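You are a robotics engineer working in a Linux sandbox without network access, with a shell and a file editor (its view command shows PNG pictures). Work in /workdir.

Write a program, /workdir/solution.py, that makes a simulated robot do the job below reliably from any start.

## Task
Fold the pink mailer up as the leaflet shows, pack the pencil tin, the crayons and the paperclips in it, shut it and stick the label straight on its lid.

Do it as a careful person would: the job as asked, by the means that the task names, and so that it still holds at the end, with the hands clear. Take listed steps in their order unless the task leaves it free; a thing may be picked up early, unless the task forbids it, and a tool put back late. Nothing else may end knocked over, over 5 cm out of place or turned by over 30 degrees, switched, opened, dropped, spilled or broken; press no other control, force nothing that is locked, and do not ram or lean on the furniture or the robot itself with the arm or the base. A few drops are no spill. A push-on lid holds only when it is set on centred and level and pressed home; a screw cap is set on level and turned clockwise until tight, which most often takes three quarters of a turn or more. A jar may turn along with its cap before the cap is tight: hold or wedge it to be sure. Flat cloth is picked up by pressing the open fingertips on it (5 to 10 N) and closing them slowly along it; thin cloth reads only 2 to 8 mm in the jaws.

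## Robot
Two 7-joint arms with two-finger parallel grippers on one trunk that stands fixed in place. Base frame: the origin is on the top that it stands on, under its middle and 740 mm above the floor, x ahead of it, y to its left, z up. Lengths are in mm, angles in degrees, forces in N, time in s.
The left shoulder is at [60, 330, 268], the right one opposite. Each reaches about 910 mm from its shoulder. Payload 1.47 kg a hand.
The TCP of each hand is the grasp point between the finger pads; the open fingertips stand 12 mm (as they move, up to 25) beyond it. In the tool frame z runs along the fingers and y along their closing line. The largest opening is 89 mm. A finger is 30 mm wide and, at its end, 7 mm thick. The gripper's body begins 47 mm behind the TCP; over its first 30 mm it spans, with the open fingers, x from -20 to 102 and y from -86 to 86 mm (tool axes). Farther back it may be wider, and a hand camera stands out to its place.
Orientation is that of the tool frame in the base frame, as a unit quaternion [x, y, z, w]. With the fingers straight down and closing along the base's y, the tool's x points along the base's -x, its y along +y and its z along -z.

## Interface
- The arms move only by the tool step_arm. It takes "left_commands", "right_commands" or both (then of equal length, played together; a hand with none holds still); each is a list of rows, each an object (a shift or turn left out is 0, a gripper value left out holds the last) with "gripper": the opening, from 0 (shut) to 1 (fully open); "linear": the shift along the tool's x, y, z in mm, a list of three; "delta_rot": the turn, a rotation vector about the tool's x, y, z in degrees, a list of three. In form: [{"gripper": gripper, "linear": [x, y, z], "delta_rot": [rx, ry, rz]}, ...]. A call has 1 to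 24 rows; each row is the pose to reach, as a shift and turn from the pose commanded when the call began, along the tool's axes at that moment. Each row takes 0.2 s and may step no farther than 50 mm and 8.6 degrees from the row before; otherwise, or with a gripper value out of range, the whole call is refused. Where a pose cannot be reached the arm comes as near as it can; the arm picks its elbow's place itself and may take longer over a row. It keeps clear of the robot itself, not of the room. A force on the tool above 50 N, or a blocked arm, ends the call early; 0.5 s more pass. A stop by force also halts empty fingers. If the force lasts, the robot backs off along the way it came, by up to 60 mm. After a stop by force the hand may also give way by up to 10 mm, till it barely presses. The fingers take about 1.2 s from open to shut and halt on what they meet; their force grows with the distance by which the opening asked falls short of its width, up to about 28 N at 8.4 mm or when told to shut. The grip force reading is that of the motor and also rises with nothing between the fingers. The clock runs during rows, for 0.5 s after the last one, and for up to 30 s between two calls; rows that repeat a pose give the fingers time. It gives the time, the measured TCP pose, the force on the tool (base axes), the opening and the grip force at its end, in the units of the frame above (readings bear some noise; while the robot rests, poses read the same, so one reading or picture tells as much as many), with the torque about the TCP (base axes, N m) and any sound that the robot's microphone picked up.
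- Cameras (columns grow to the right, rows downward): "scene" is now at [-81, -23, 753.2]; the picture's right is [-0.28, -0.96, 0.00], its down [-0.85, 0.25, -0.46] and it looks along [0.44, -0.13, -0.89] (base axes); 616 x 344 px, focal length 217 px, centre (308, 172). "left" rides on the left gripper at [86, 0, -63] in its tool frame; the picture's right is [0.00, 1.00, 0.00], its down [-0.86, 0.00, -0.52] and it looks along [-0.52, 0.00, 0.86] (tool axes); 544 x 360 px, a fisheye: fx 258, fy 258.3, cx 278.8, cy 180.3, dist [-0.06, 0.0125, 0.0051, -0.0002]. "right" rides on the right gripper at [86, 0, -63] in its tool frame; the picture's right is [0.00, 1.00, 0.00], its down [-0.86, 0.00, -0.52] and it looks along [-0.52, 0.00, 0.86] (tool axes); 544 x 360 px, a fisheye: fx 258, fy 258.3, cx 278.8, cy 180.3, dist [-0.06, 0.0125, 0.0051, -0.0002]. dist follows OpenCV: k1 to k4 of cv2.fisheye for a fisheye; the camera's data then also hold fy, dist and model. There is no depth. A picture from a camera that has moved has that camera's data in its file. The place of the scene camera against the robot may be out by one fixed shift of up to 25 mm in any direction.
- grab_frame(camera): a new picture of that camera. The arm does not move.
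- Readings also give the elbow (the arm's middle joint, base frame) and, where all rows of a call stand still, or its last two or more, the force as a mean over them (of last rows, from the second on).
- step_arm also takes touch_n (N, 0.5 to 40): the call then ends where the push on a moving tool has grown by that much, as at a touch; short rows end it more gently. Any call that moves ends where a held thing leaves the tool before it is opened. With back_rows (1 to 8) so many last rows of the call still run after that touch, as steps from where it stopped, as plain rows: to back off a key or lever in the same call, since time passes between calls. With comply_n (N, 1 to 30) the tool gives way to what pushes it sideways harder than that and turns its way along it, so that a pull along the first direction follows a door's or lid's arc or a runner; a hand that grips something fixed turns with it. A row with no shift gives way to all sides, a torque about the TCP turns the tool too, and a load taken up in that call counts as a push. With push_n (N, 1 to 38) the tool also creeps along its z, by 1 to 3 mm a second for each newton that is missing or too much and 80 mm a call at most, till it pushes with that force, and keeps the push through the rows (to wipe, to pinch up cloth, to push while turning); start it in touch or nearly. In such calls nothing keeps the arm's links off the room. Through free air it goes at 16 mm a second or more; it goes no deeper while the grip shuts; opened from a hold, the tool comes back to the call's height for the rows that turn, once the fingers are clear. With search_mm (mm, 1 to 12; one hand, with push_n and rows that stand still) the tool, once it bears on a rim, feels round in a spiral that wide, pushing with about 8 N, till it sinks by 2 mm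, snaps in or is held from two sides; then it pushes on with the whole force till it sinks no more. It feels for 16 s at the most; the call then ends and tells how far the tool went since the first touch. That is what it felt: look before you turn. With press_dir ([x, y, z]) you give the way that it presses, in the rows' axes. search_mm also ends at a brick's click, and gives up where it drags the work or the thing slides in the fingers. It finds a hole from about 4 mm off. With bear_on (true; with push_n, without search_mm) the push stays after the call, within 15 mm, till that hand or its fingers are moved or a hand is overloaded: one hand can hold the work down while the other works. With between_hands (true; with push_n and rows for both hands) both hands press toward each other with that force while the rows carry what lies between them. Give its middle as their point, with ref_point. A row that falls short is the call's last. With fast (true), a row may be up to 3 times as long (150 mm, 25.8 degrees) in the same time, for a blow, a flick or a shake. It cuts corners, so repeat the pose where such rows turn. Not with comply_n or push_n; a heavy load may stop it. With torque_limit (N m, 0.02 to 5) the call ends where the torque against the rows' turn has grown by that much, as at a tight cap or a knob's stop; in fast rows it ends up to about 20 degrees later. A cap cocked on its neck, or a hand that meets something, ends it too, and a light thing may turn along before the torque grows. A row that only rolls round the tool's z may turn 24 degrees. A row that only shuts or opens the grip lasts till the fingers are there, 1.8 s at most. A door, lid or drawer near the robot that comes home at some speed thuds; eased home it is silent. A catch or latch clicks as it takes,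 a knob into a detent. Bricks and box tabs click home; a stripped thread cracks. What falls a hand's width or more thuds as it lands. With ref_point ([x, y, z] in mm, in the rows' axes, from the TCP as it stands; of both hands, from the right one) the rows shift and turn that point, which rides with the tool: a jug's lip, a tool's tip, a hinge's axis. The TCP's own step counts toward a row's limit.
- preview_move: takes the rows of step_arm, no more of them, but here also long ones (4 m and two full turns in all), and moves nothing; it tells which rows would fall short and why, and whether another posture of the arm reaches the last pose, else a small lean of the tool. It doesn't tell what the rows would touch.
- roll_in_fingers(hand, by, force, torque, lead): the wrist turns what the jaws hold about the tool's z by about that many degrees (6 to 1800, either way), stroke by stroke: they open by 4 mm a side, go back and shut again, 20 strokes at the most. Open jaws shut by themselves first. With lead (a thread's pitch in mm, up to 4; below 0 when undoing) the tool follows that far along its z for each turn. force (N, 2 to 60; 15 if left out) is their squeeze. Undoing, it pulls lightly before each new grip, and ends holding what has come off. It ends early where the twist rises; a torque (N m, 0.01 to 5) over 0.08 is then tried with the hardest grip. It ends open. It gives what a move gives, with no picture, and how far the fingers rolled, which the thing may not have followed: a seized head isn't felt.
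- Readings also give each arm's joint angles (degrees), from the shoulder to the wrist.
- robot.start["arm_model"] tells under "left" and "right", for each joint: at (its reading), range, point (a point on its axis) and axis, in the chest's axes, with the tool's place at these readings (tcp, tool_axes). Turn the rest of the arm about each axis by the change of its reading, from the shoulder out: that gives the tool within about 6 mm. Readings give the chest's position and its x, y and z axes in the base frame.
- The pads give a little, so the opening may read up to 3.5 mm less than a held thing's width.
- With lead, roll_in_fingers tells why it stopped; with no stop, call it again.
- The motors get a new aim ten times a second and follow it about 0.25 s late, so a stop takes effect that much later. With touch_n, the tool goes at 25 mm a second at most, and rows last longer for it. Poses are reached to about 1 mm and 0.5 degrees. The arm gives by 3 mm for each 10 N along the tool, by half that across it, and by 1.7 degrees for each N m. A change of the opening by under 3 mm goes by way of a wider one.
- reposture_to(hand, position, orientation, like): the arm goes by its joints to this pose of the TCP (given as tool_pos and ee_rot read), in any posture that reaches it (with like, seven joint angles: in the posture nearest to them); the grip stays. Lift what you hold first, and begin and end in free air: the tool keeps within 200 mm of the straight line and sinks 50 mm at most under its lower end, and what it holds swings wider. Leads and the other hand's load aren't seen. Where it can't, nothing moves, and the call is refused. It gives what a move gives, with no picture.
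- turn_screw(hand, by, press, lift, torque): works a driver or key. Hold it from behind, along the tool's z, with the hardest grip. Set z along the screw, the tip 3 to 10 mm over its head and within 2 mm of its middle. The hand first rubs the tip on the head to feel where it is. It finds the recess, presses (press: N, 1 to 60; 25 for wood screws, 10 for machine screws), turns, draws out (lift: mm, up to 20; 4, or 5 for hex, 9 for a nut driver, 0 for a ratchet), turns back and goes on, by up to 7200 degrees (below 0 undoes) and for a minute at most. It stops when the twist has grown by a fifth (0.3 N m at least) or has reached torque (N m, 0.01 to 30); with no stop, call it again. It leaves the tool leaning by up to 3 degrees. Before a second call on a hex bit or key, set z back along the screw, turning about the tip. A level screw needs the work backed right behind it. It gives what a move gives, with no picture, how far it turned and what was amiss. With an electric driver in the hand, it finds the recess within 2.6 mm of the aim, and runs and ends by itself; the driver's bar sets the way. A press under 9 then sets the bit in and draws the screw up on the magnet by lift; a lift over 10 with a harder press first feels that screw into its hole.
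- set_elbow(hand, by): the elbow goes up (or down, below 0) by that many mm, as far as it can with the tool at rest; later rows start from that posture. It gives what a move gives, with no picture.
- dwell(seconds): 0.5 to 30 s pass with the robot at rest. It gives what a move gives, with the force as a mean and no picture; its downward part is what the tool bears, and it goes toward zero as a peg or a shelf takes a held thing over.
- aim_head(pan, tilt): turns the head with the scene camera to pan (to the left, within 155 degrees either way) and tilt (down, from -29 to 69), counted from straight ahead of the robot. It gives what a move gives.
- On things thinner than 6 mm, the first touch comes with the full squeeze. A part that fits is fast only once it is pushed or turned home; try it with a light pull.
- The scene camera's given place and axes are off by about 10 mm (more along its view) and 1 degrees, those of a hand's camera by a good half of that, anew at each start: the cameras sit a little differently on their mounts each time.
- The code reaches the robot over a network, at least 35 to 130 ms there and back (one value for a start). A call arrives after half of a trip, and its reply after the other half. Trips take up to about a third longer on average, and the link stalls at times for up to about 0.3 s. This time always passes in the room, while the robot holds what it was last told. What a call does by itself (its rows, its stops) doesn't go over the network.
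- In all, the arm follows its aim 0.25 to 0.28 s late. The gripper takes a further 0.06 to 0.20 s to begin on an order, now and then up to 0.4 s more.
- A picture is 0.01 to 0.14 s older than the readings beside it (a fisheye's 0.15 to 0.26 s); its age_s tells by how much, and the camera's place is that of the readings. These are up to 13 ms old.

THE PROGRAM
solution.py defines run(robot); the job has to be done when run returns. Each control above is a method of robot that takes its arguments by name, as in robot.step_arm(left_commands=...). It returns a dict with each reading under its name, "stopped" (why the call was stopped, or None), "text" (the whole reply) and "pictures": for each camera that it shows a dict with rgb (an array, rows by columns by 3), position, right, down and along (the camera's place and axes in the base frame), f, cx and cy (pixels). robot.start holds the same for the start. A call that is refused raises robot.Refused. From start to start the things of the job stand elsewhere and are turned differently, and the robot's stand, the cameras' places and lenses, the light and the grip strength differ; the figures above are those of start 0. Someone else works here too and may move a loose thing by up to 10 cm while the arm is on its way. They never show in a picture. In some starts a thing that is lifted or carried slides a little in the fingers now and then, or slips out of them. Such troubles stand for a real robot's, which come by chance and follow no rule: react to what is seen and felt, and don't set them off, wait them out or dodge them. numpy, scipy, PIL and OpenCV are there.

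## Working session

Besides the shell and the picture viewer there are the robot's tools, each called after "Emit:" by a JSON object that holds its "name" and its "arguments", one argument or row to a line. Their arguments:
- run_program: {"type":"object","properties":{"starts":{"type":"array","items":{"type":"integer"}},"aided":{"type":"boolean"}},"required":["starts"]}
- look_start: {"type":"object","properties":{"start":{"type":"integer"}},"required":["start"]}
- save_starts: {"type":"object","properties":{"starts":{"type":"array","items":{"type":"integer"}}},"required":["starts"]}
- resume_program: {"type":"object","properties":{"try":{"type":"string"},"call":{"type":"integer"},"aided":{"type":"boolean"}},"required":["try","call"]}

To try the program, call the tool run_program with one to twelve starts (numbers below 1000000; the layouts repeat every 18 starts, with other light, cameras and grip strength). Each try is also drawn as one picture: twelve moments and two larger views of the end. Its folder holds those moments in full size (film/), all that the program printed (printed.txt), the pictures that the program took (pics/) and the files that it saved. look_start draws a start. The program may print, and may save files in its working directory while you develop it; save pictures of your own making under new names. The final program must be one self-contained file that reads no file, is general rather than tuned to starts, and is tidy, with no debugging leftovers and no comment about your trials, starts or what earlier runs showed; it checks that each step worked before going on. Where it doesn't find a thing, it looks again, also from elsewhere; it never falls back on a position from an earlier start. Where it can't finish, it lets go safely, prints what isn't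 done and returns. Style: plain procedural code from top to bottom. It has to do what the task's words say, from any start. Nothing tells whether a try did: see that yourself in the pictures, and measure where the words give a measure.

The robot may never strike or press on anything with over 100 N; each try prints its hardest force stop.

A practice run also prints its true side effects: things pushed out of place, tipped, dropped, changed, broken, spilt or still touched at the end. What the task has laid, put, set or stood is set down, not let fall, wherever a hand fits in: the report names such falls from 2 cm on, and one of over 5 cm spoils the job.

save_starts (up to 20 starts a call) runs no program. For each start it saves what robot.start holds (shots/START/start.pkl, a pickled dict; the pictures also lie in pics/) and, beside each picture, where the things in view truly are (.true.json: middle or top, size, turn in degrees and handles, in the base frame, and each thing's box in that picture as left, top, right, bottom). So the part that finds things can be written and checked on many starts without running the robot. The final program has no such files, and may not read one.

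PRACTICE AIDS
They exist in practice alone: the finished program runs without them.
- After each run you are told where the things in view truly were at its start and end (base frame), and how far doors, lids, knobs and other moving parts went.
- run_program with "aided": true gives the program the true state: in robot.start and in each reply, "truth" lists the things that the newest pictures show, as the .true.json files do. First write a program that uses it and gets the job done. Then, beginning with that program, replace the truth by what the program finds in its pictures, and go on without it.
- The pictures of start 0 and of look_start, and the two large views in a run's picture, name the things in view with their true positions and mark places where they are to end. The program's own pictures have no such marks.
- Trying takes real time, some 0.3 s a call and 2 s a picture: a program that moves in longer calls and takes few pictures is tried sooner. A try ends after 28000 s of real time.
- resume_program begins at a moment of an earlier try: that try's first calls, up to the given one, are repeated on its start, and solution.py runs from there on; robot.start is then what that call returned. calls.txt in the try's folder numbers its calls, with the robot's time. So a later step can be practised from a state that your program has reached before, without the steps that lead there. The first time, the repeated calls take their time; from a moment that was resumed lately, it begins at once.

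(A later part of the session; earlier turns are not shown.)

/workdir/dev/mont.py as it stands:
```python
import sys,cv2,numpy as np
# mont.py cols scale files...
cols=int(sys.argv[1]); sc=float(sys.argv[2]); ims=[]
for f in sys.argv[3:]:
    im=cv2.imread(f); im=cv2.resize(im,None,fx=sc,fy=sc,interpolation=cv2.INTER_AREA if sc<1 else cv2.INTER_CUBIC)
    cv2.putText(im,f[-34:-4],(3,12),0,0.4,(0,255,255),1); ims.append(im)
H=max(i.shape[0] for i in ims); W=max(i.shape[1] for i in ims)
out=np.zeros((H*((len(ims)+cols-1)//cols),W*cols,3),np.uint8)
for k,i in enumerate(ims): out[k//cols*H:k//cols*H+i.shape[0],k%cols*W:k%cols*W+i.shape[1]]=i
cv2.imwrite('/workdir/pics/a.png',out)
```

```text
truly, at the start (base frame, mm): pink mailer middle [263.0, 188.0, 2.0], turned 101.0 degrees; pencil tin middle [33.0, -186.0, 8.0], turned 92.0 degrees; pink mailer inside top [259.0, 188.0, 3.0], turned 101.0 degrees; crayons middle [182.0, -149.0, 9.0], turned 87.0 degrees; paperclips middle [282.0, -192.0, 8.0], turned 26.0 degrees; label middle [106.0, 563.0, 75.0], turned 121.0 degrees; pink mailer left front ear middle [387.0, 77.0, 2.0], turned to -0.0 degrees (shut 90.0, open 0.0); pink mailer right front ear middle [335.0, 339.0, 2.0], turned to -0.0 degrees (shut 90.0, open 0.0); pink mailer left inner wall middle [307.0, -34.0, 2.0], turned to 0.0 degrees (shut 90.0, open 0.0); pink mailer left wall top middle [300.0, 5.0, 2.0], turned to 0.0 degrees (shut 90.0, open 0.0); pink mailer left outer wall middle [292.0, 45.0, 2.0], turned to -0.0 degrees (shut 90.0, open 0.0); pink mailer right wall top middle [226.0, 372.0, 2.0], turned to 0.0 degrees (shut 90.0, open 0.0); pink mailer right inner wall middle [218.0, 411.0, 2.0], turned to 0.0 degrees (shut 90.0, open 0.0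); pink mailer right outer wall middle [234.0, 331.0, 2.0], turned to -0.0 degrees (shut 90.0, open 0.0); pink mailer front wall middle [362.0, 208.0, 2.0], turned to 0.0 degrees (shut 90.0, open 0.0); pink mailer left back ear middle [191.0, 37.0, 2.0], turned to 0.0 degrees (shut 90.0, open 0.0)
truly, at the end (base frame, mm): label middle [357.0, 63.0, 76.0], turned 94.0 degrees; pink mailer right wall top middle [350.0, 154.0, 77.0], turned to 81.3 degrees (shut 90.0, open 0.0); pink mailer right outer wall middle [349.0, 158.0, 39.0], turned to 89.7 degrees (shut 90.0, open 0.0); pink mailer right inner wall middle [350.0, 151.0, 41.0], turned to 98.1 degrees (shut 90.0, open 0.0); pink mailer left wall top middle [365.0, -56.0, 77.0], turned to 82.3 degrees (shut 90.0, open 0.0); pink mailer lid middle [357.0, 49.0, 74.0], turned to 91.1 degrees (shut 90.0, open 0.0); pink mailer left outer wall middle [365.0, -59.0, 39.0], turned to 89.7 degrees (shut 90.0, open 0.0); pink mailer front wall middle [422.0, 54.0, 39.0], turned to 89.2 degrees (shut 90.0, open 0.0); pink mailer tuck flap middle [419.0, 54.0, 38.0], turned to 88.6 degrees (shut 90.0, open 0.0); pink mailer left inner wall middle [365.0, -52.0, 40.0], turned to 97.1 degrees (shut 90.0, open 0.0)
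truly, parts that move: pink mailer left front ear turns from 90 (shut) to 0 (open) degrees: -0 at the start, -6.5 to 148.2 on the way, 89.6 at the end; pink mailer right front ear turns from 90 (shut) to 0 (open) degrees: -0 at the start, -6.5 to 149.3 on the way, 89.6 at the end; pink mailer left inner wall turns from 90 (shut) to 0 (open) degrees: 0 at the start, 0 to 109.3 on the way, 97.1 at the end; pink mailer left wall top turns from 90 (shut) to 0 (open) degrees: 0 at the start, 0 to 82.3 on the way, 82.3 at the end; pink mailer left outer wall turns from 90 (shut) to 0 (open) degrees: -0 at the start, -0.2 to 90.4 on the way, 89.7 at the end; pink mailer right wall top turns from 90 (shut) to 0 (open) degrees: 0 at the start, 0 to 99.3 on the way, 81.3 at the end; pink mailer right inner wall turns from 90 (shut) to 0 (open) degrees: 0 at the start, 0 to 110.1 on the way, 98.1 at the end; pink mailer right outer wall turns from 90 (shut) to 0 (open) degrees: -0 at the start, -0.1 to 93.2 on the way, 89.7 at the end
The mailer is folded, packed, shut and labelled.

start 115: the program ran to its end; ended at 911 s after 504 calls; force stops 0; side effects: none; picture: runs/075_start115/film.png
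truly, at the start (base frame, mm): pink mailer middle [249.0, 146.0, 2.0], turned 114.0 degrees; pencil tin middle [62.0, -194.0, 8.0], turned -100.0 degrees; pink mailer inside top [245.0, 144.0, 3.0], turned 114.0 degrees; crayons middle [336.0, -204.0, 9.0], turned -23.0 degrees; paperclips middle [225.0, -166.0, 8.0], turned 109.0 degrees; label middle [155.0, 480.0, 75.0], turned 77.0 degrees; pink mailer left inner wall middle [341.0, -61.0, 2.0], turned to 0.0 degrees (shut 90.0, open 0.0); pink mailer left wall top middle [325.0, -25.0, 2.0], turned to 0.0 degrees (shut 90.0, open 0.0); pink mailer left outer wall middle [308.0, 13.0, 2.0], turned to -0.0 degrees (shut 90.0, open 0.0); pink mailer left front ear middle [395.0, 65.0, 2.0], turned to -0.0 degrees (shut 90.0, open 0.0); pink mailer left back ear middle [212.0, -17.0, 2.0], turned to 0.0 degrees (shut 90.0, open 0.0); pink mailer right front ear middle [286.0, 309.0, 2.0], turned to -0.0 degrees (shut 90.0, open 0.0); pink mailer front wall middle [341.0, 187.0, 2.0], turned to 0.0 degrees (shut 90.0, open 0.0); pink mailer right outer wall middle [189.0, 279.0, 2.0], turned to -0.0 degrees (shut 90.0, open 0.0); pink mailer right wall top middle [172.0, 317.0, 2.0], turned to 0.0 degrees (shut 90.0, open 0.0); pink mailer right inner wall middle [156.0, 353.0, 2.0], turned to 0.0 degrees (shut 90.0, open 0.0)
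truly, at the end (base frame, mm): label middle [354.0, 61.0, 76.0], turned 94.0 degrees; pink mailer right wall top middle [349.0, 154.0, 77.0], turned to 82.0 degrees (shut 90.0, open 0.0); pink mailer right outer wall middle [348.0, 158.0, 39.0], turned to 89.7 degrees (shut 90.0, open 0.0); pink mailer right inner wall middle [349.0, 151.0, 41.0], turned to 97.4 degrees (shut 90.0, open 0.0); pink mailer right lid wing middle [348.0, 142.0, 46.0], turned to 97.6 degrees (shut 90.0, open 0.0); pink mailer left wall top middle [363.0, -55.0, 77.0], turned to 81.6 degrees (shut 90.0, open 0.0); pink mailer lid middle [356.0, 49.0, 74.0], turned to 91.1 degrees (shut 90.0, open 0.0); label feeder middle [123.0, 487.0, 38.0], turned 77.0 degrees; pink mailer left outer wall middle [364.0, -59.0, 39.0], turned to 89.7 degrees (shut 90.0, open 0.0); pink mailer front wall middle [420.0, 54.0, 39.0], turned to 89.2 degrees (shut 90.0, open 0.0); pink mailer tuck flap middle [417.0, 54.0, 38.0], turned to 88.6 degrees (shut 90.0, open 0.0); pink mailer left inner wall middle [363.0, -52.0, 41.0], turned to 97.8 degrees (shut 90.0, open 0.0)
truly, parts that move: pink mailer left inner wall turns from 90 (shut) to 0 (open) degrees: 0 at the start, 0 to 110 on the way, 97.8 at the end; pink mailer left wall top turns from 90 (shut) to 0 (open) degrees: 0 at the start, 0 to 99.2 on the way, 81.6 at the end; pink mailer left outer wall turns from 90 (shut) to 0 (open) degrees: -0 at the start, -0.1 to 90.4 on the way, 89.7 at the end; pink mailer left front ear turns from 90 (shut) to 0 (open) degrees: -0 at the start, -6.2 to 148.3 on the way, 89.6 at the end; pink mailer left back ear turns from 90 (shut) to 0 (open) degrees: 0 at the start, -73.9 to 164.1 on the way, 89.6 at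 the end; pink mailer right front ear turns from 90 (shut) to 0 (open) degrees: -0 at the start, -6.2 to 148.7 on the way, 89.6 at the end; pink mailer front wall turns from 90 (shut) to 0 (open) degrees: 0 at the start, 0 to 138.9 on the way, 89.2 at the end; pink mailer right outer wall turns from 90 (shut) to 0 (open) degrees: -0 at the start, -0.2 to 93.9 on the way, 89.7 at the end
The mailer is folded, packed, shut and labelled.

start 116: the program ran to its end; ended at 923 s after 509 calls; force stops 0; side effects: none; picture: runs/075_start116/film.png
truly, at the start (base frame, mm): pink mailer middle [240.0, -167.0, 2.0], turned 98.0 degrees; pencil tin middle [-11.0, -448.0, 8.0], turned 106.0 degrees; pink mailer inside top [236.0, -167.0, 3.0], turned 98.0 degrees; crayons middle [152.0, -464.0, 9.0], turned 21.0 degrees; paperclips middle [228.0, -592.0, 8.0], turned -58.0 degrees; label middle [-1.0, 157.0, 75.0], turned 86.0 degrees; pink mailer right front ear middle [322.0, -21.0, 2.0], turned to -0.0 degrees (shut 90.0, open 0.0); pink mailer front wall middle [341.0, -153.0, 2.0], turned to 0.0 degrees (shut 90.0, open 0.0); pink mailer right outer wall middle [221.0, -22.0, 2.0], turned to -0.0 degrees (shut 90.0, open 0.0); pink mailer right wall top middle [215.0, 18.0, 2.0], turned to 0.0 degrees (shut 90.0, open 0.0); pink mailer right inner wall middle [210.0, 58.0, 2.0], turned to 0.0 degrees (shut 90.0, open 0.0); pink mailer left front ear middle [357.0, -286.0, 2.0], turned to -0.0 degrees (shut 90.0, open 0.0)
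truly, at the end (base frame, mm): label middle [307.0, -34.0, 76.0], turned 86.0 degrees; pink mailer left wall top middle [300.0, -153.0, 77.0], turned to 86.9 degrees (shut 90.0, open 0.0); pink mailer left outer wall middle [300.0, -157.0, 39.0], turned to 89.6 degrees (shut 90.0, open 0.0); pink mailer left inner wall middle [300.0, -149.0, 40.0], turned to 92.5 degrees (shut 90.0, open 0.0); pink mailer left lid wing middle [300.0, -141.0, 46.0], turned to 98.1 degrees (shut 90.0, open 0.0); pink mailer right wall top middle [315.0, 57.0, 77.0], turned to 87.7 degrees (shut 90.0, open 0.0); pink mailer lid middle [307.0, -48.0, 74.0], turned to 91.1 degrees (shut 90.0, open 0.0); pink mailer front wall middle [372.0, -53.0, 39.0], turned to 89.2 degrees (shut 90.0, open 0.0); pink mailer right outer wall middle [315.0, 60.0, 39.0], turned to 89.6 degrees (shut 90.0, open 0.0); pink mailer right inner wall middle [315.0, 53.0, 40.0], turned to 91.8 degrees (shut 90.0, open 0.0)
truly, parts that move: pink mailer right front ear turns from 90 (shut) to 0 (open) degrees: -0 at the start, -5.2 to 146.6 on the way, 89.6 at the end; pink mailer front wall turns from 90 (shut) to 0 (open) degrees: 0 at the start, 0 to 138.3 on the way, 89.2 at the end; pink mailer right outer wall turns from 90 (shut) to 0 (open) degrees: -0 at the start, -0.2 to 90.3 on the way, 89.6 at the end; pink mailer right wall top turns from 90 (shut) to 0 (open) degrees: 0 at the start, 0 to 87.8 on the way, 87.7 at the end; pink mailer right inner wall turns from 90 (shut) to 0 (open) degrees: 0 at the start, 0 to 109.3 on the way, 91.8 at the end; pink mailer left front ear turns from 90 (shut) to 0 (open) degrees: -0 at the start, -5.2 to 147.4 on the way, 89.6 at the end; pink mailer left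 inner wall turns from 90 (shut) to 0 (open) degrees: 0 at the start, 0 to 137.6 on the way, 92.5 at the end; pink mailer left wall top turns from 90 (shut) to 0 (open) degrees: 0 at the start, 0 to 90 on the way, 86.9 at the end
The mailer is folded, packed, shut and labelled.

start 117: the program ran to its end; ended at 954 s after 536 calls; force stops 0; side effects: none; picture: runs/075_start117/film.png
truly, at the start (base frame, mm): pink mailer middle [282.0, 83.0, 2.0], turned 78.0 degrees; pencil tin middle [202.0, -346.0, 8.0], turned 119.0 degrees; pink mailer inside top [278.0, 84.0, 3.0], turned 78.0 degrees; crayons middle [340.0, -223.0, 9.0], turned -81.0 degrees; paperclips middle [69.0, -139.0, 8.0], turned -79.0 degrees; label middle [287.0, 498.0, 75.0], turned 128.0 degrees; pink mailer right front ear middle [408.0, 193.0, 2.0], turned to -0.0 degrees (shut 90.0, open 0.0); pink mailer right outer wall middle [312.0, 226.0, 2.0], turned to -0.0 degrees (shut 90.0, open 0.0); pink mailer front wall middle [380.0, 62.0, 2.0], turned to 0.0 degrees (shut 90.0, open 0.0); pink mailer left front ear middle [351.0, -69.0, 2.0], turned to -0.0 degrees (shut 90.0, open 0.0); pink mailer right wall top middle [321.0, 266.0, 2.0], turned to 0.0 degrees (shut 90.0, open 0.0); pink mailer right inner wall middle [330.0, 305.0, 2.0], turned to 0.0 degrees (shut 90.0, open 0.0); pink mailer left inner wall middle [233.0, -139.0, 2.0], turned to 0.0 degrees (shut 90.0, open 0.0); pink mailer left wall top middle [242.0, -99.0, 2.0], turned to 0.0 degrees (shut 90.0, open 0.0); pink mailer left outer wall middle [251.0, -59.0, 2.0], turned to -0.0 degrees (shut 90.0, open 0.0); pink mailer right back ear middle [212.0, 235.0, 2.0], turned to 0.0 degrees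 (shut 90.0, open 0.0)
truly, at the end (base frame, mm): label middle [359.0, 63.0, 76.0], turned 95.0 degrees; pink mailer right wall top middle [351.0, 156.0, 77.0], turned to 90.4 degrees (shut 90.0, open 0.0); label feeder middle [261.0, 477.0, 38.0], turned 128.0 degrees; pink mailer right outer wall middle [351.0, 159.0, 39.0], turned to 89.6 degrees (shut 90.0, open 0.0); pink mailer right lid wing middle [351.0, 144.0, 46.0], turned to 98.3 degrees (shut 90.0, open 0.0); pink mailer right inner wall middle [352.0, 152.0, 40.0], turned to 89.0 degrees (shut 90.0, open 0.0); pink mailer left wall top middle [368.0, -54.0, 77.0], turned to 88.3 degrees (shut 90.0, open 0.0); pink mailer lid middle [359.0, 51.0, 74.0], turned to 91.1 degrees (shut 90.0, open 0.0); pink mailer left outer wall middle [368.0, -57.0, 39.0], turned to 89.6 degrees (shut 90.0, open 0.0); pink mailer front wall middle [424.0, 56.0, 39.0], turned to 89.2 degrees (shut 90.0, open 0.0); pink mailer tuck flap middle [421.0, 56.0, 38.0], turned to 88.6 degrees (shut 90.0, open 0.0); pink mailer left inner wall middle [368.0, -50.0, 40.0], turned to 91.2 degrees (shut 90.0, open 0.0)
truly, parts that move: pink mailer right front ear turns from 90 (shut) to 0 (open) degrees: -0 at the start, -5.8 to 151.8 on the way, 89.6 at the end; pink mailer right outer wall turns from 90 (shut) to 0 (open) degrees: -0 at the start, -0.1 to 92.2 on the way, 89.6 at the end; pink mailer front wall turns from 90 (shut) to 0 (open) degrees: 0 at the start, 0 to 138.6 on the way, 89.2 at the end; pink mailer left front ear turns from 90 (shut) to 0 (open) degrees: -0 at the start, -5.8 to 148.9 on the way, 89.6 at the end; pink mailer right wall top turns from 90 (shut) to 0 (open) degrees: 0 at the start, 0 to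 99.1 on the way, 90.4 at the end; pink mailer right inner wall turns from 90 (shut) to 0 (open) degrees: 0 at the start, 0 to 109.6 on the way, 89 at the end; pink mailer left inner wall turns from 90 (shut) to 0 (open) degrees: 0 at the start, 0 to 108.6 on the way, 91.2 at the end; pink mailer left wall top turns from 90 (shut) to 0 (open) degrees: 0 at the start, 0 to 99.4 on the way, 88.3 at the end
The mailer is folded, packed, shut and labelled.

start 118: the program ran to its end; ended at 973 s after 532 calls; force stops 0; side effects: none; picture: runs/075_start118/film.png
truly, at the start (base frame, mm): pink mailer middle [242.0, 184.0, 2.0], turned 70.0 degrees; pencil tin middle [25.0, -145.0, 8.0], turned 83.0 degrees; pink mailer inside top [238.0, 186.0, 3.0], turned 70.0 degrees; crayons middle [354.0, -111.0, 9.0], turned 179.0 degrees; paperclips middle [309.0, -245.0, 8.0], turned -60.0 degrees; label middle [207.0, 564.0, 75.0], turned 82.0 degrees; pink mailer right front ear middle [382.0, 276.0, 2.0], turned to -0.0 degrees (shut 90.0, open 0.0); pink mailer right wall top middle [306.0, 360.0, 2.0], turned to 0.0 degrees (shut 90.0, open 0.0); pink mailer right outer wall middle [292.0, 322.0, 2.0], turned to -0.0 degrees (shut 90.0, open 0.0); pink mailer right inner wall middle [320.0, 398.0, 2.0], turned to 0.0 degrees (shut 90.0, open 0.0); pink mailer left front ear middle [290.0, 24.0, 2.0], turned to -0.0 degrees (shut 90.0, open 0.0); pink mailer right back ear middle [194.0, 345.0, 2.0], turned to 0.0 degrees (shut 90.0, open 0.0); pink mailer front wall middle [337.0, 150.0, 2.0], turned to 0.0 degrees (shut 90.0, open 0.0); pink mailer left wall top middle [178.0, 9.0, 2.0], turned to 0.0 degrees (shut 90.0, open 0.0);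 pink mailer left outer wall middle [192.0, 47.0, 2.0], turned to -0.0 degrees (shut 90.0, open 0.0); pink mailer left inner wall middle [164.0, -29.0, 2.0], turned to 0.0 degrees (shut 90.0, open 0.0)
truly, at the end (base frame, mm): label middle [354.0, 62.0, 76.0], turned 93.0 degrees; pink mailer right wall top middle [348.0, 156.0, 77.0], turned to 83.8 degrees (shut 90.0, open 0.0); pink mailer right outer wall middle [348.0, 159.0, 39.0], turned to 89.7 degrees (shut 90.0, open 0.0); pink mailer right inner wall middle [349.0, 152.0, 40.0], turned to 95.7 degrees (shut 90.0, open 0.0); pink mailer right lid wing middle [348.0, 142.0, 46.0], turned to 100.0 degrees (shut 90.0, open 0.0); pink mailer left wall top middle [363.0, -54.0, 77.0], turned to 82.1 degrees (shut 90.0, open 0.0); pink mailer lid middle [355.0, 51.0, 74.0], turned to 91.1 degrees (shut 90.0, open 0.0); label feeder middle [175.0, 568.0, 38.0], turned 82.0 degrees; pink mailer left outer wall middle [363.0, -58.0, 39.0], turned to 89.7 degrees (shut 90.0, open 0.0); pink mailer front wall middle [420.0, 55.0, 39.0], turned to 89.2 degrees (shut 90.0, open 0.0); pink mailer tuck flap middle [417.0, 55.0, 38.0], turned to 88.6 degrees (shut 90.0, open 0.0); pink mailer left inner wall middle [362.0, -51.0, 40.0], turned to 97.3 degrees (shut 90.0, open 0.0)
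truly, parts that move: pink mailer right front ear turns from 90 (shut) to 0 (open) degrees: -0 at the start, -6.1 to 148.7 on the way, 89.6 at the end; pink mailer right wall top turns from 90 (shut) to 0 (open) degrees: 0 at the start, 0 to 99.1 on the way, 83.8 at the end; pink mailer right outer wall turns from 90 (shut) to 0 (open) degrees: -0 at the start, -0.1 to 92.8 on the way, 89.7 at the end; pink mailer right inner wall turns from 90 (shut) to 0 (open) degrees: 0 at the start, 0 to 106.7 on the way, 95.7 at the end; pink mailer left front ear turns from 90 (shut) to 0 (open) degrees: -0 at the start, -6.1 to 148.2 on the way, 89.6 at the end; pink mailer right back ear turns from 90 (shut) to 0 (open) degrees: 0 at the start, -73.4 to 156.5 on the way, 89.6 at the end; pink mailer front wall turns from 90 (shut) to 0 (open) degrees: 0 at the start, 0 to 138.9 on the way, 89.2 at the end; pink mailer left wall top turns from 90 (shut) to 0 (open) degrees: 0 at the start, 0 to 82.1 on the way, 82.1 at the end
The mailer is folded, packed, shut and labelled.

start 119: the program ran to its end; ended at 948 s after 515 calls; force stops 0; side effects: none; picture: runs/075_start119/film.png
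truly, at the start (base frame, mm): pink mailer middle [267.0, 105.0, 2.0], turned 61.0 degrees; pencil tin middle [42.0, -183.0, 8.0], turned -131.0 degrees; pink mailer inside top [264.0, 107.0, 3.0], turned 61.0 degrees; crayons middle [154.0, -229.0, 9.0], turned 85.0 degrees; paperclips middle [270.0, -219.0, 8.0], turned 124.0 degrees; label middle [138.0, 472.0, 75.0], turned 54.0 degrees; pink mailer left front ear middle [291.0, -61.0, 2.0], turned to -0.0 degrees (shut 90.0, open 0.0); pink mailer front wall middle [356.0, 56.0, 2.0], turned to 0.0 degrees (shut 90.0, open 0.0); label feeder middle [111.0, 491.0, 38.0], turned 54.0 degrees; pink mailer left outer wall middle [197.0, -23.0, 2.0], turned to -0.0 degrees (shut 90.0, open 0.0); pink mailer left wall top middle [177.0, -59.0, 2.0], turned to 0.0 degrees (shut 90.0, open 0.0); pink mailer left inner wall middle [158.0, -94.0, 2.0], turned to 0.0 degrees (shut 90.0, open 0.0); pink mailer right front ear middle [420.0, 174.0, 2.0], turned to -0.0 degrees (shut 90.0, open 0.0); thumb nut middle [113.0, 880.0, 7.0], turned 90.0 degrees; pink mailer right inner wall middle [377.0, 304.0, 2.0], turned to 0.0 degrees (shut 90.0, open 0.0); pink mailer left back ear middle [115.0, 36.0, 2.0], turned to 0.0 degrees (shut 90.0, open 0.0)
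truly, at the end (base frame, mm): label middle [359.0, 60.0, 76.0], turned 94.0 degrees; pink mailer right wall top middle [353.0, 155.0, 77.0], turned to 87.4 degrees (shut 90.0, open 0.0); pink mailer right outer wall middle [352.0, 158.0, 39.0], turned to 89.6 degrees (shut 90.0, open 0.0); pink mailer right inner wall middle [353.0, 151.0, 40.0], turned to 92.0 degrees (shut 90.0, open 0.0); pink mailer right lid wing middle [353.0, 142.0, 46.0], turned to 99.0 degrees (shut 90.0, open 0.0); pink mailer left wall top middle [368.0, -55.0, 77.0], turned to 82.1 degrees (shut 90.0, open 0.0); pink mailer lid middle [360.0, 50.0, 74.0], turned to 91.1 degrees (shut 90.0, open 0.0); pink mailer left outer wall middle [368.0, -58.0, 39.0], turned to 89.7 degrees (shut 90.0, open 0.0); pink mailer front wall middle [425.0, 54.0, 39.0], turned to 89.2 degrees (shut 90.0, open 0.0); pink mailer left inner wall middle [367.0, -51.0, 40.0], turned to 97.3 degrees (shut 90.0, open 0.0); pink mailer tuck flap middle [421.0, 54.0, 38.0], turned to 88.6 degrees (shut 90.0, open 0.0); label feeder middle [111.0, 491.0, 38.0], turned 54.0 degrees
truly, parts that move: pink mailer left front ear turns from 90 (shut) to 0 (open) degrees: -0 at the start, -6.4 to 149.1 on the way, 89.6 at the end; pink mailer front wall turns from 90 (shut) to 0 (open) degrees: 0 at the start, 0 to 139 on the way, 89.2 at the end; pink mailer left outer wall turns from 90 (shut) to 0 (open) degrees: -0 at the start, -0.1 to 90.4 on the way, 89.7 at the end; pink mailer left wall top turns from 90 (shut) to 0 (open) degrees: 0 at the start, 0 to 82.1 on the way, 82.1 at the end; pink mailer left inner wall turns from 90 (shut) to 0 (open) degrees: 0 at the start, 0 to 109 on the way, 97.3 at the end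; pink mailer right front ear turns from 90 (shut) to 0 (open) degrees: -0 at the start, -6.4 to 150.7 on the way, 89.6 at the end; pink mailer right inner wall turns from 90 (shut) to 0 (open) degrees: 0 at the start, 0 to 134.7 on the way, 92 at the end; pink mailer left back ear turns from 90 (shut) to 0 (open) degrees: 0 at the start, -74.2 to 157.3 on the way, 89.6 at the end
The mailer is folded, packed, shut and labelled.
```

View /workdir/runs/075_start112/film.png

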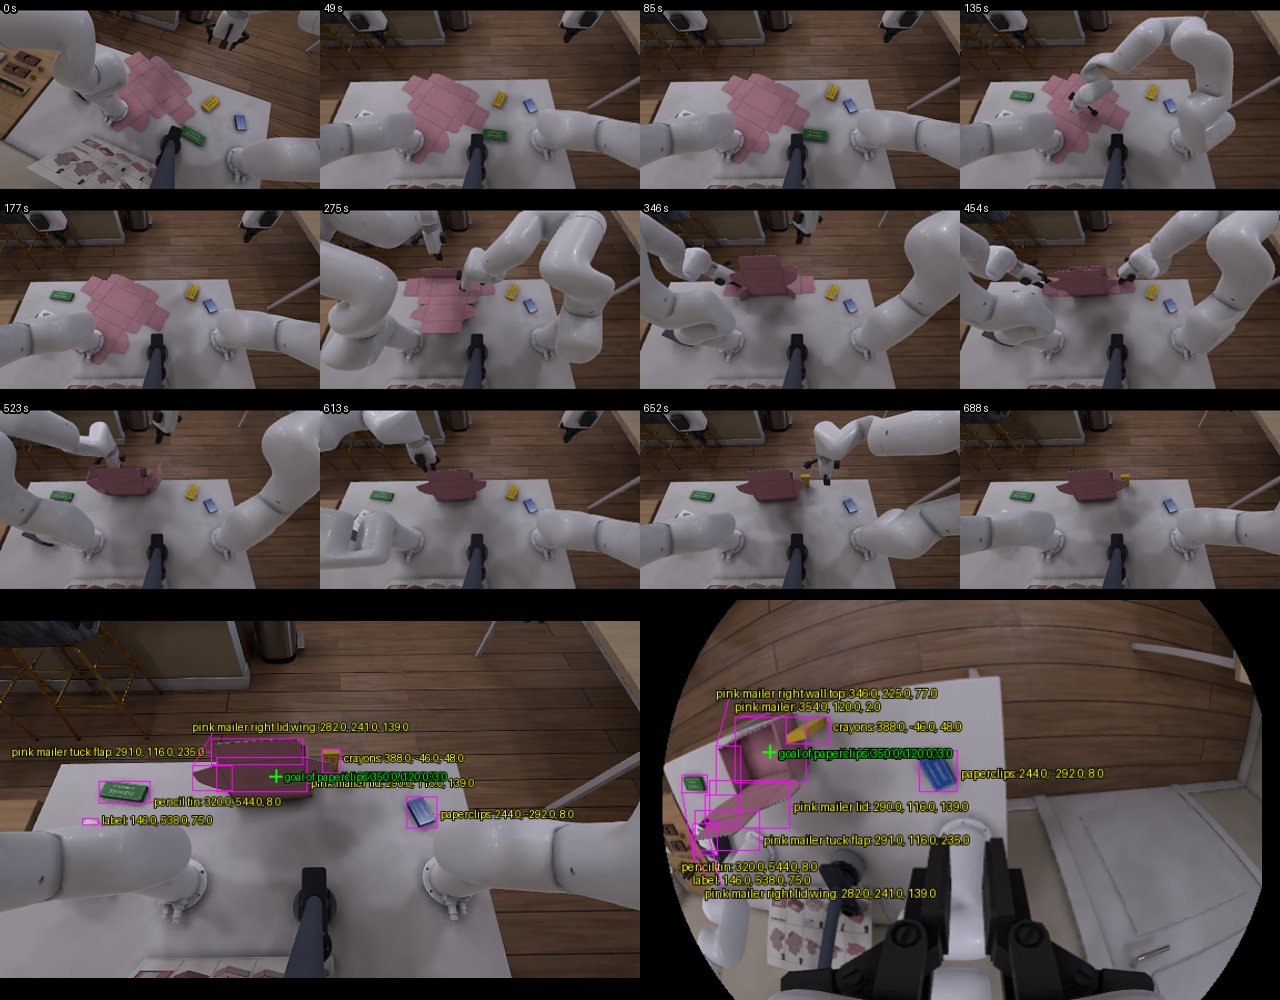

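```bash
cd /workdir; ls runs/075_start112 runs/075_start112/pics | tail -32 | tr '\n' ' '; tail -62 runs/075_start112/calls.txt | cut -c1-150
```

```text
380_right.json 380_right.png 386_right.json 386_right.png 387_scene.json 387_scene.png 396_right.json 396_right.png 402_right.json 402_right.png 403_scene.json 403_scene.png 407_right.json 407_right.png 412_scene.json 412_scene.png 413_left.json 413_left.png 414_right.json 414_right.png 418_scene.json 418_scene.png 419_left.json 419_left.png 420_right.json 420_right.png 424_scene.json 424_scene.png 425_left.json 425_left.png 426_right.json 426_right.png 330 608.7 s step_arm
331 610.1 s step_arm
332 611.4 s step_arm
333 612.6 s step_arm
334 614.0 s step_arm
335 616.7 s reposture_to
336 617.8 s dwell
337 617.9 s grab_frame
338 618.1 s grab_frame
339 618.2 s grab_frame
340 621.4 s reposture_to
341 623.2 s step_arm
342 625.2 s reposture_to
343 626.0 s step_arm
344 627.1 s dwell
345 627.2 s grab_frame
346 627.4 s grab_frame
347 629.2 s step_arm
348 631.5 s step_arm
349 633.5 s step_arm
350 635.3 s step_arm
351 637.9 s reposture_to
352 640.0 s reposture_to
353 641.2 s reposture_to
354 642.3 s dwell
355 642.4 s grab_frame
356 645.4 s step_arm
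357 647.6 s reposture_to
358 650.1 s reposture_to
359 651.0 s step_arm
360 652.1 s dwell
361 652.2 s grab_frame
362 652.4 s grab_frame
363 653.6 s step_arm
364 654.6 s step_arm
365 655.7 s dwell
366 655.8 s grab_frame
367 658.2 s reposture_to
368 660.0 s step_arm
369 662.7 s reposture_to
370 663.8 s dwell
371 663.9 s grab_frame
372 664.1 s grab_frame
373 664.2 s grab_frame
374 667.3 s reposture_to
375 670.6 s reposture_to
376 671.7 s dwell
377 671.8 s grab_frame
378 672.0 s grab_frame
379 672.1 s grab_frame
380 675.1 s reposture_to
381 677.4 s reposture_to
382 678.5 s dwell
383 678.6 s grab_frame
384 678.8 s grab_frame
385 679.0 s grab_frame
386 681.5 s step_arm
387 682.7 s step_arm
388 684.0 s step_arm
389 685.9 s step_arm
390 687.1 s step_arm
391 688.4 s step_arm
```

```bash
cd /workdir && P=runs/075_start112/pics; python dev/mont.py 3 0.8 $P/386_right.png $P/387_scene.png $P/396_right.png $P/402_right.png $P/403_scene.png $P/407_right.png; cat $P/396_right.json | head -c 900; ls runs/075_start112; cat runs/075_start112/printed.txt; head -c 600 runs/075_start112/calls.txt; grep -v -E "step_arm$|dwell$|grab_frame$|reposture_to$" runs/075_start112/calls.txt | head
```

```text
{"position": [450.5, 158.2, 201.7], "right": [0.0724, -0.9973, 0.0016], "down": [-0.7291, -0.0518, 0.6824], "along": [-0.6806, -0.0506, -0.731], "f": 258.0, "cx": 278.8, "cy": 180.3, "fy": 258.3, "dist": [-0.06, 0.0125, 0.0051, -0.0002], "model": "fisheye", "age_s": 0.243}calls.txt
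film
film.png
pics
printed.txt
solution.py
Stopped: the crayons could not be found. Not done: packing it, shutting it, sticking the label on.
1 1.4 s aim_head
2 3.4 s step_arm
3 7.2 s reposture_to
4 9.3 s step_arm
5 13.0 s reposture_to
6 14.1 s dwell
7 14.2 s grab_frame
8 14.4 s grab_frame
9 14.5 s grab_frame
10 18.7 s reposture_to
11 19.8 s dwell
12 19.9 s grab_frame
13 23.1 s reposture_to
14 24.2 s dwell
15 24.4 s grab_frame
16 27.6 s reposture_to
17 28.7 s dwell
18 28.8 s grab_frame
19 32.0 s reposture_to
20 35.3 s reposture_to
21 36.4 s dwell
22 36.5 s grab_frame
23 39.8 s reposture_to
24 40.9 s dwell
25 40.9 s grab_frame
26 44.2 s reposture_to
27 45.3 s dwell
28 45.4 s grab_frame
29 48.7 s reposture_to
30 59.7 s step_arm
31 61.1 1.4 s aim_head
```

View /workdir/pics/a.png

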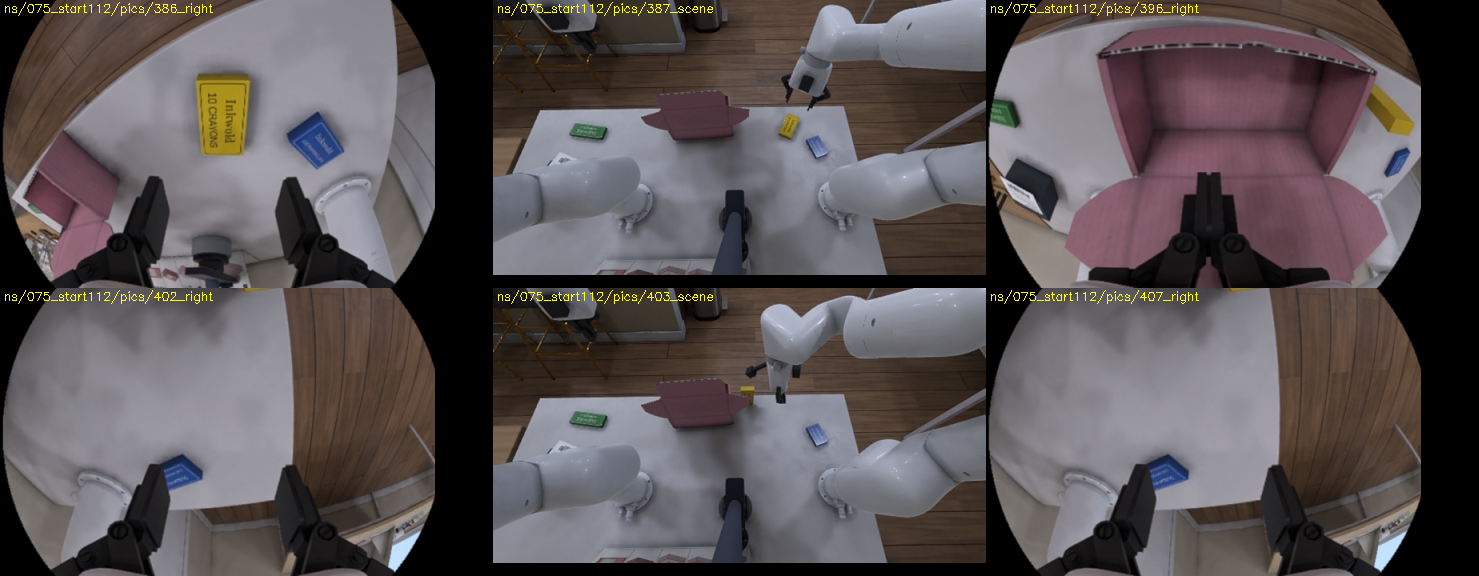

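```bash
cd /workdir && ./b core see job dbg
```

```text
03:29:02
```

Emit:
{"name": "run_program", "arguments": {
  "starts": [112,15,69,105],
  "aided": true
}}

```text
start 112: the program ran to its end; ended at 1145 s after 656 calls; force stops 5, the hardest at 50 N; side effects: none; picture: runs/076_start112/film.png
truly, at the start (base frame, mm): pink mailer middle [289.0, 190.0, 2.0], turned 61.0 degrees; pencil tin middle [89.0, -86.0, 8.0], turned 82.0 degrees; pink mailer inside top [285.0, 192.0, 3.0], turned 61.0 degrees; crayons middle [286.0, -124.0, 9.0], turned 153.0 degrees; paperclips middle [244.0, -292.0, 8.0], turned -160.0 degrees; label middle [146.0, 538.0, 75.0], turned 68.0 degrees; pink mailer left front ear middle [312.0, 24.0, 2.0], turned to -0.0 degrees (shut 90.0, open 0.0); pink mailer right inner wall middle [397.0, 389.0, 2.0], turned to 0.0 degrees (shut 90.0, open 0.0); pink mailer front wall middle [377.0, 141.0, 2.0], turned to 0.0 degrees (shut 90.0, open 0.0); pink mailer right wall top middle [378.0, 354.0, 2.0], turned to 0.0 degrees (shut 90.0, open 0.0); pink mailer right outer wall middle [358.0, 318.0, 2.0], turned to -0.0 degrees (shut 90.0, open 0.0); pink mailer right back ear middle [265.0, 355.0, 2.0], turned to 0.0 degrees (shut 90.0, open 0.0); pink mailer left outer wall middle [219.0, 62.0, 2.0], turned to -0.0 degrees (shut 90.0, open 0.0); pink mailer left wall top middle [199.0, 26.0, 2.0], turned to 0.0 degrees (shut 90.0, open 0.0); pink mailer right front ear middle [441.0, 260.0, 2.0], turned to -0.0 degrees (shut 90.0, open 0.0); pink mailer left inner wall middle [180.0, -9.0, 2.0], turned to 0.0 degrees (shut 90.0, open 0.0)
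truly, at the end (base frame, mm): label middle [146.0, 538.0, 75.0], turned 68.0 degrees; pink mailer left wall top middle [371.0, -55.0, 77.0], turned to 88.0 degrees (shut 90.0, open 0.0); pink mailer left lid wing middle [373.0, -42.0, 56.0], turned to 98.2 degrees (shut 90.0, open 0.0); pink mailer lid middle [361.0, 50.0, 84.0], turned to 82.0 degrees (shut 90.0, open 0.0); pink mailer left outer wall middle [371.0, -58.0, 39.0], turned to 89.6 degrees (shut 90.0, open 0.0); pink mailer left inner wall middle [371.0, -51.0, 40.0], turned to 91.5 degrees (shut 90.0, open 0.0); pink mailer tuck flap middle [422.0, 56.0, 58.0], turned to 96.8 degrees (shut 90.0, open 0.0); pink mailer front wall middle [425.0, 56.0, 39.0], turned to 89.5 degrees (shut 90.0, open 0.0); pink mailer back wall middle [298.0, 44.0, 39.0], turned to 91.0 degrees (shut 90.0, open 0.0); pink mailer right wall top middle [352.0, 155.0, 77.0], turned to 84.6 degrees (shut 90.0, open 0.0); pink mailer right lid wing middle [356.0, 148.0, 56.0], turned to 88.3 degrees (shut 90.0, open 0.0)
truly, parts that move: pink mailer left front ear turns from 90 (shut) to 0 (open) degrees: -0 at the start, -6 to 149.6 on the way, 89.6 at the end; pink mailer right inner wall turns from 90 (shut) to 0 (open) degrees: 0 at the start, 0 to 130.3 on the way, 95.7 at the end; pink mailer front wall turns from 90 (shut) to 0 (open) degrees: 0 at the start, 0 to 138.8 on the way, 89.5 at the end; pink mailer right wall top turns from 90 (shut) to 0 (open) degrees: 0 at the start, 0 to 89.8 on the way, 84.6 at the end; pink mailer right outer wall turns from 90 (shut) to 0 (open) degrees: -0 at the start, -0.1 to 90.4 on the way, 89.7 at the end; pink mailer right back ear turns from 90 (shut) to 0 (open) degrees: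 0 at the start, -74.2 to 156.4 on the way, 89.6 at the end; pink mailer left outer wall turns from 90 (shut) to 0 (open) degrees: -0 at the start, -0.2 to 90.3 on the way, 89.6 at the end; pink mailer left wall top turns from 90 (shut) to 0 (open) degrees: 0 at the start, -0.1 to 88.2 on the way, 88 at the end
Stopped: the lid did not go home. Not done: shutting it, sticking the label on.

start 15: the program ran to its end; ended at 1315 s after 734 calls; force stops 0; side effects: none; picture: runs/076_start15/film.png
truly, at the start (base frame, mm): pink mailer middle [113.0, -151.0, 2.0], turned -93.0 degrees; pencil tin middle [323.0, 153.0, 8.0], turned 153.0 degrees; pink mailer inside top [117.0, -151.0, 3.0], turned -93.0 degrees; crayons middle [169.0, 237.0, 9.0], turned -62.0 degrees; paperclips middle [69.0, 216.0, 8.0], turned 121.0 degrees; label middle [289.0, -464.0, 75.0], turned -87.0 degrees; leaflet middle [549.0, -125.0, 133.0], turned -91.0 degrees; pink mailer left lid wing middle [321.0, -37.0, 2.0], turned to 0.0 degrees (shut 90.0, open 0.0); pink mailer right lid wing middle [307.0, -287.0, 2.0], turned to 0.0 degrees (shut 90.0, open 0.0); pink mailer tuck flap middle [410.0, -167.0, 2.0], turned to -0.0 degrees (shut 90.0, open 0.0); pink mailer lid middle [314.0, -162.0, 2.0], turned to -0.0 degrees (shut 90.0, open 0.0); label feeder middle [322.0, -463.0, 38.0], turned -87.0 degrees; pink mailer right back ear middle [206.0, -290.0, 2.0], turned to 0.0 degrees (shut 90.0, open 0.0); pink mailer left back ear middle [221.0, -23.0, 2.0], turned to 0.0 degrees (shut 90.0, open 0.0); pink mailer back wall middle [215.0, -156.0, 2.0], turned to -0.0 degrees (shut 90.0, open 0.0); pink mailer right outer wall middle [105.0, -297.0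, 2.0], turned to -0.0 degrees (shut 90.0, open 0.0)
truly, at the end (base frame, mm): pink mailer middle [326.0, 48.0, 2.0], turned 94.0 degrees; label middle [330.0, 61.0, 76.0], turned -86.0 degrees; label feeder middle [322.0, -463.0, 38.0], turned -87.0 degrees; pink mailer right wall top middle [318.0, 153.0, 77.0], turned to 84.8 degrees (shut 90.0, open 0.0); pink mailer right outer wall middle [318.0, 156.0, 39.0], turned to 89.7 degrees (shut 90.0, open 0.0); pink mailer right inner wall middle [318.0, 149.0, 40.0], turned to 94.7 degrees (shut 90.0, open 0.0); pink mailer right lid wing middle [318.0, 140.0, 46.0], turned to 98.4 degrees (shut 90.0, open 0.0); leaflet middle [550.0, -125.0, 133.0], turned -91.0 degrees; pink mailer left wall top middle [334.0, -57.0, 77.0], turned to 90.7 degrees (shut 90.0, open 0.0); pink mailer lid middle [326.0, 48.0, 74.0], turned to 91.1 degrees (shut 90.0, open 0.0); pink mailer left outer wall middle [335.0, -60.0, 39.0], turned to 89.6 degrees (shut 90.0, open 0.0); pink mailer front wall middle [390.0, 53.0, 39.0], turned to 89.2 degrees (shut 90.0, open 0.0); pink mailer tuck flap middle [387.0, 53.0, 38.0], turned to 88.6 degrees (shut 90.0, open 0.0); pink mailer left inner wall middle [334.0, -53.0, 39.0], turned to 88.7 degrees (shut 90.0, open 0.0)
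truly, parts that move: pink mailer left lid wing turns from 90 (shut) to 0 (open) degrees: 0 at the start, 0 to 170.3 on the way, 99.5 at the end; pink mailer right lid wing turns from 90 (shut) to 0 (open) degrees: 0 at the start, 0 to 169.4 on the way, 98.4 at the end; pink mailer tuck flap turns from 90 (shut) to 0 (open) degrees: -0 at the start, -0.7 to 127.8 on the way, 88.6 at the end; pink mailer lid turns from 90 (shut) to 0 (open) degrees: -0 at the start, -13.3 to 91.1 on the way, 91.1 at the end; pink mailer right back ear turns from 90 (shut) to 0 (open) degrees: 0 at the start, -71.9 to 152.5 on the way, 89.6 at the end; pink mailer left back ear turns from 90 (shut) to 0 (open) degrees: 0 at the start, -71.9 to 159.9 on the way, 89.6 at the end; pink mailer back wall turns from 90 (shut) to 0 (open) degrees: -0 at the start, -0 to 160.2 on the way, 91 at the end; pink mailer right outer wall turns from 90 (shut) to 0 (open) degrees: -0 at the start, -0.1 to 90.3 on the way, 89.7 at the end
The mailer is folded, packed, shut and labelled.

start 69: the program ran to its end; ended at 1218 s after 684 calls; force stops 0; side effects: none; picture: runs/076_start69/film.png
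truly, at the start (base frame, mm): pink mailer middle [113.0, -151.0, 2.0], turned -93.0 degrees; pencil tin middle [323.0, 153.0, 8.0], turned 153.0 degrees; pink mailer inside top [117.0, -151.0, 3.0], turned -93.0 degrees; crayons middle [169.0, 237.0, 9.0], turned -62.0 degrees; paperclips middle [69.0, 216.0, 8.0], turned 121.0 degrees; label middle [289.0, -464.0, 75.0], turned -87.0 degrees; pink mailer right lid wing middle [307.0, -287.0, 2.0], turned to 0.0 degrees (shut 90.0, open 0.0); leaflet middle [549.0, -125.0, 133.0], turned -91.0 degrees; pink mailer left lid wing middle [321.0, -37.0, 2.0], turned to 0.0 degrees (shut 90.0, open 0.0); pink mailer tuck flap middle [410.0, -167.0, 2.0], turned to -0.0 degrees (shut 90.0, open 0.0); pink mailer lid middle [314.0, -162.0, 2.0], turned to -0.0 degrees (shut 90.0, open 0.0); label feeder middle [322.0, -463.0, 38.0], turned -87.0 degrees; pink mailer right back ear middle [206.0, -290.0, 2.0], turned to 0.0 degrees (shut 90.0, open 0.0); pink mailer left back ear middle [221.0, -23.0, 2.0], turned to 0.0 degrees (shut 90.0, open 0.0); pink mailer back wall middle [215.0, -156.0, 2.0], turned to -0.0 degrees (shut 90.0, open 0.0); pink mailer left inner wall middle [126.0, 76.0, 2.0], turned to 0.0 degrees (shut 90.0, open 0.0)
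truly, at the end (base frame, mm): pink mailer middle [322.0, 50.0, 2.0], turned 94.0 degrees; label middle [325.0, 61.0, 76.0], turned -86.0 degrees; label feeder middle [322.0, -463.0, 38.0], turned -87.0 degrees; pink mailer right wall top middle [314.0, 155.0, 77.0], turned to 83.5 degrees (shut 90.0, open 0.0); pink mailer right outer wall middle [314.0, 159.0, 39.0], turned to 89.7 degrees (shut 90.0, open 0.0); pink mailer right inner wall middle [315.0, 151.0, 40.0], turned to 95.9 degrees (shut 90.0, open 0.0); pink mailer right lid wing middle [314.0, 143.0, 46.0], turned to 98.4 degrees (shut 90.0, open 0.0); leaflet middle [550.0, -125.0, 133.0], turned -91.0 degrees; pink mailer left wall top middle [329.0, -55.0, 77.0], turned to 88.4 degrees (shut 90.0, open 0.0); pink mailer lid middle [321.0, 50.0, 74.0], turned to 91.1 degrees (shut 90.0, open 0.0); pink mailer front wall middle [386.0, 55.0, 39.0], turned to 89.2 degrees (shut 90.0, open 0.0); pink mailer tuck flap middle [383.0, 55.0, 38.0], turned to 88.6 degrees (shut 90.0, open 0.0); pink mailer left outer wall middle [329.0, -58.0, 39.0], turned to 89.6 degrees (shut 90.0, open 0.0); pink mailer left inner wall middle [329.0, -51.0, 40.0], turned to 91.1 degrees (shut 90.0, open 0.0)
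truly, parts that move: pink mailer right lid wing turns from 90 (shut) to 0 (open) degrees: 0 at the start, 0 to 170.1 on the way, 98.4 at the end; pink mailer left lid wing turns from 90 (shut) to 0 (open) degrees: 0 at the start, 0 to 170.1 on the way, 98.9 at the end; pink mailer tuck flap turns from 90 (shut) to 0 (open) degrees: -0 at the start, -1.4 to 127.6 on the way, 88.6 at the end; pink mailer lid turns from 90 (shut) to 0 (open) degrees: -0 at the start, -13.1 to 91.1 on the way, 91.1 at the end; pink mailer right back ear turns from 90 (shut) to 0 (open) degrees: 0 at the start, -73 to 157.1 on the way, 89.6 at the end; pink mailer left back ear turns from 90 (shut) to 0 (open) degrees: 0 at the start, -73 to 158.5 on the way, 89.6 at the end; pink mailer back wall turns from 90 (shut) to 0 (open) degrees: -0 at the start, -0 to 160.6 on the way, 91 at the end; pink mailer left inner wall turns from 90 (shut) to 0 (open) degrees: 0 at the start, 0 to 109.3 on the way, 91.1 at the end
The mailer is folded, packed, shut and labelled.

start 105: the program ran to its end; ended at 1248 s after 700 calls; force stops 0; side effects: none; picture: runs/076_start105/film.png
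truly, at the start (base frame, mm): pink mailer middle [113.0, -151.0, 2.0], turned -93.0 degrees; pencil tin middle [323.0, 153.0, 8.0], turned 153.0 degrees; pink mailer inside top [117.0, -151.0, 3.0], turned -93.0 degrees; crayons middle [169.0, 237.0, 9.0], turned -62.0 degrees; paperclips middle [69.0, 216.0, 8.0], turned 121.0 degrees; label middle [289.0, -464.0, 75.0], turned -87.0 degrees; leaflet middle [549.0, -125.0, 133.0], turned -91.0 degrees; pink mailer left lid wing middle [321.0, -37.0, 2.0], turned to 0.0 degrees (shut 90.0, open 0.0); pink mailer right lid wing middle [307.0, -287.0, 2.0], turned to 0.0 degrees (shut 90.0, open 0.0); pink mailer tuck flap middle [410.0, -167.0, 2.0], turned to -0.0 degrees (shut 90.0, open 0.0); pink mailer lid middle [314.0, -162.0, 2.0], turned to -0.0 degrees (shut 90.0, open 0.0); label feeder middle [322.0, -463.0, 38.0], turned -87.0 degrees; pink mailer left back ear middle [221.0, -23.0, 2.0], turned to 0.0 degrees (shut 90.0, open 0.0); pink mailer right back ear middle [206.0, -290.0, 2.0], turned to 0.0 degrees (shut 90.0, open 0.0); pink mailer back wall middle [215.0, -156.0, 2.0], turned to -0.0 degrees (shut 90.0, open 0.0); pink mailer left inner wall middle [126.0, 76.0, 2.0], turned to 0.0 degrees (shut 90.0, open 0.0)
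truly, at the end (base frame, mm): pink mailer middle [318.0, 50.0, 2.0], turned 94.0 degrees; label middle [320.0, 61.0, 76.0], turned -86.0 degrees; label feeder middle [322.0, -463.0, 38.0], turned -87.0 degrees; pink mailer right wall top middle [310.0, 155.0, 77.0], turned to 88.0 degrees (shut 90.0, open 0.0); pink mailer right outer wall middle [310.0, 158.0, 39.0], turned to 89.6 degrees (shut 90.0, open 0.0); pink mailer right inner wall middle [311.0, 151.0, 40.0], turned to 91.4 degrees (shut 90.0, open 0.0); pink mailer right lid wing middle [310.0, 142.0, 46.0], turned to 99.9 degrees (shut 90.0, open 0.0); leaflet middle [550.0, -125.0, 133.0], turned -91.0 degrees; pink mailer left wall top middle [325.0, -55.0, 77.0], turned to 82.6 degrees (shut 90.0, open 0.0); pink mailer lid middle [317.0, 50.0, 74.0], turned to 91.1 degrees (shut 90.0, open 0.0); pink mailer front wall middle [382.0, 54.0, 39.0], turned to 89.2 degrees (shut 90.0, open 0.0); pink mailer tuck flap middle [379.0, 54.0, 38.0], turned to 88.6 degrees (shut 90.0, open 0.0); pink mailer left outer wall middle [325.0, -59.0, 39.0], turned to 89.7 degrees (shut 90.0, open 0.0); pink mailer left inner wall middle [325.0, -51.0, 40.0], turned to 96.8 degrees (shut 90.0, open 0.0)
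truly, parts that move: pink mailer left lid wing turns from 90 (shut) to 0 (open) degrees: 0 at the start, 0 to 167.7 on the way, 97.9 at the end; pink mailer right lid wing turns from 90 (shut) to 0 (open) degrees: 0 at the start, 0 to 171.7 on the way, 99.9 at the end; pink mailer tuck flap turns from 90 (shut) to 0 (open) degrees: -0 at the start, -0.7 to 128.7 on the way, 88.6 at the end; pink mailer lid turns from 90 (shut) to 0 (open) degrees: -0 at the start, -13.3 to 91.1 on the way, 91.1 at the end; pink mailer left back ear turns from 90 (shut) to 0 (open) degrees: 0 at the start, -72.1 to 156.2 on the way, 89.6 at the end; pink mailer right back ear turns from 90 (shut) to 0 (open) degrees: 0 at the start, -72.1 to 157.3 on the way, 89.6 at the end; pink mailer back wall turns from 90 (shut) to 0 (open) degrees: -0 at the start, -0 to 160.3 on the way, 91 at the end; pink mailer left inner wall turns from 90 (shut) to 0 (open) degrees: 0 at the start, 0 to 108 on the way, 96.8 at the end
The mailer is folded, packed, shut and labelled.
```

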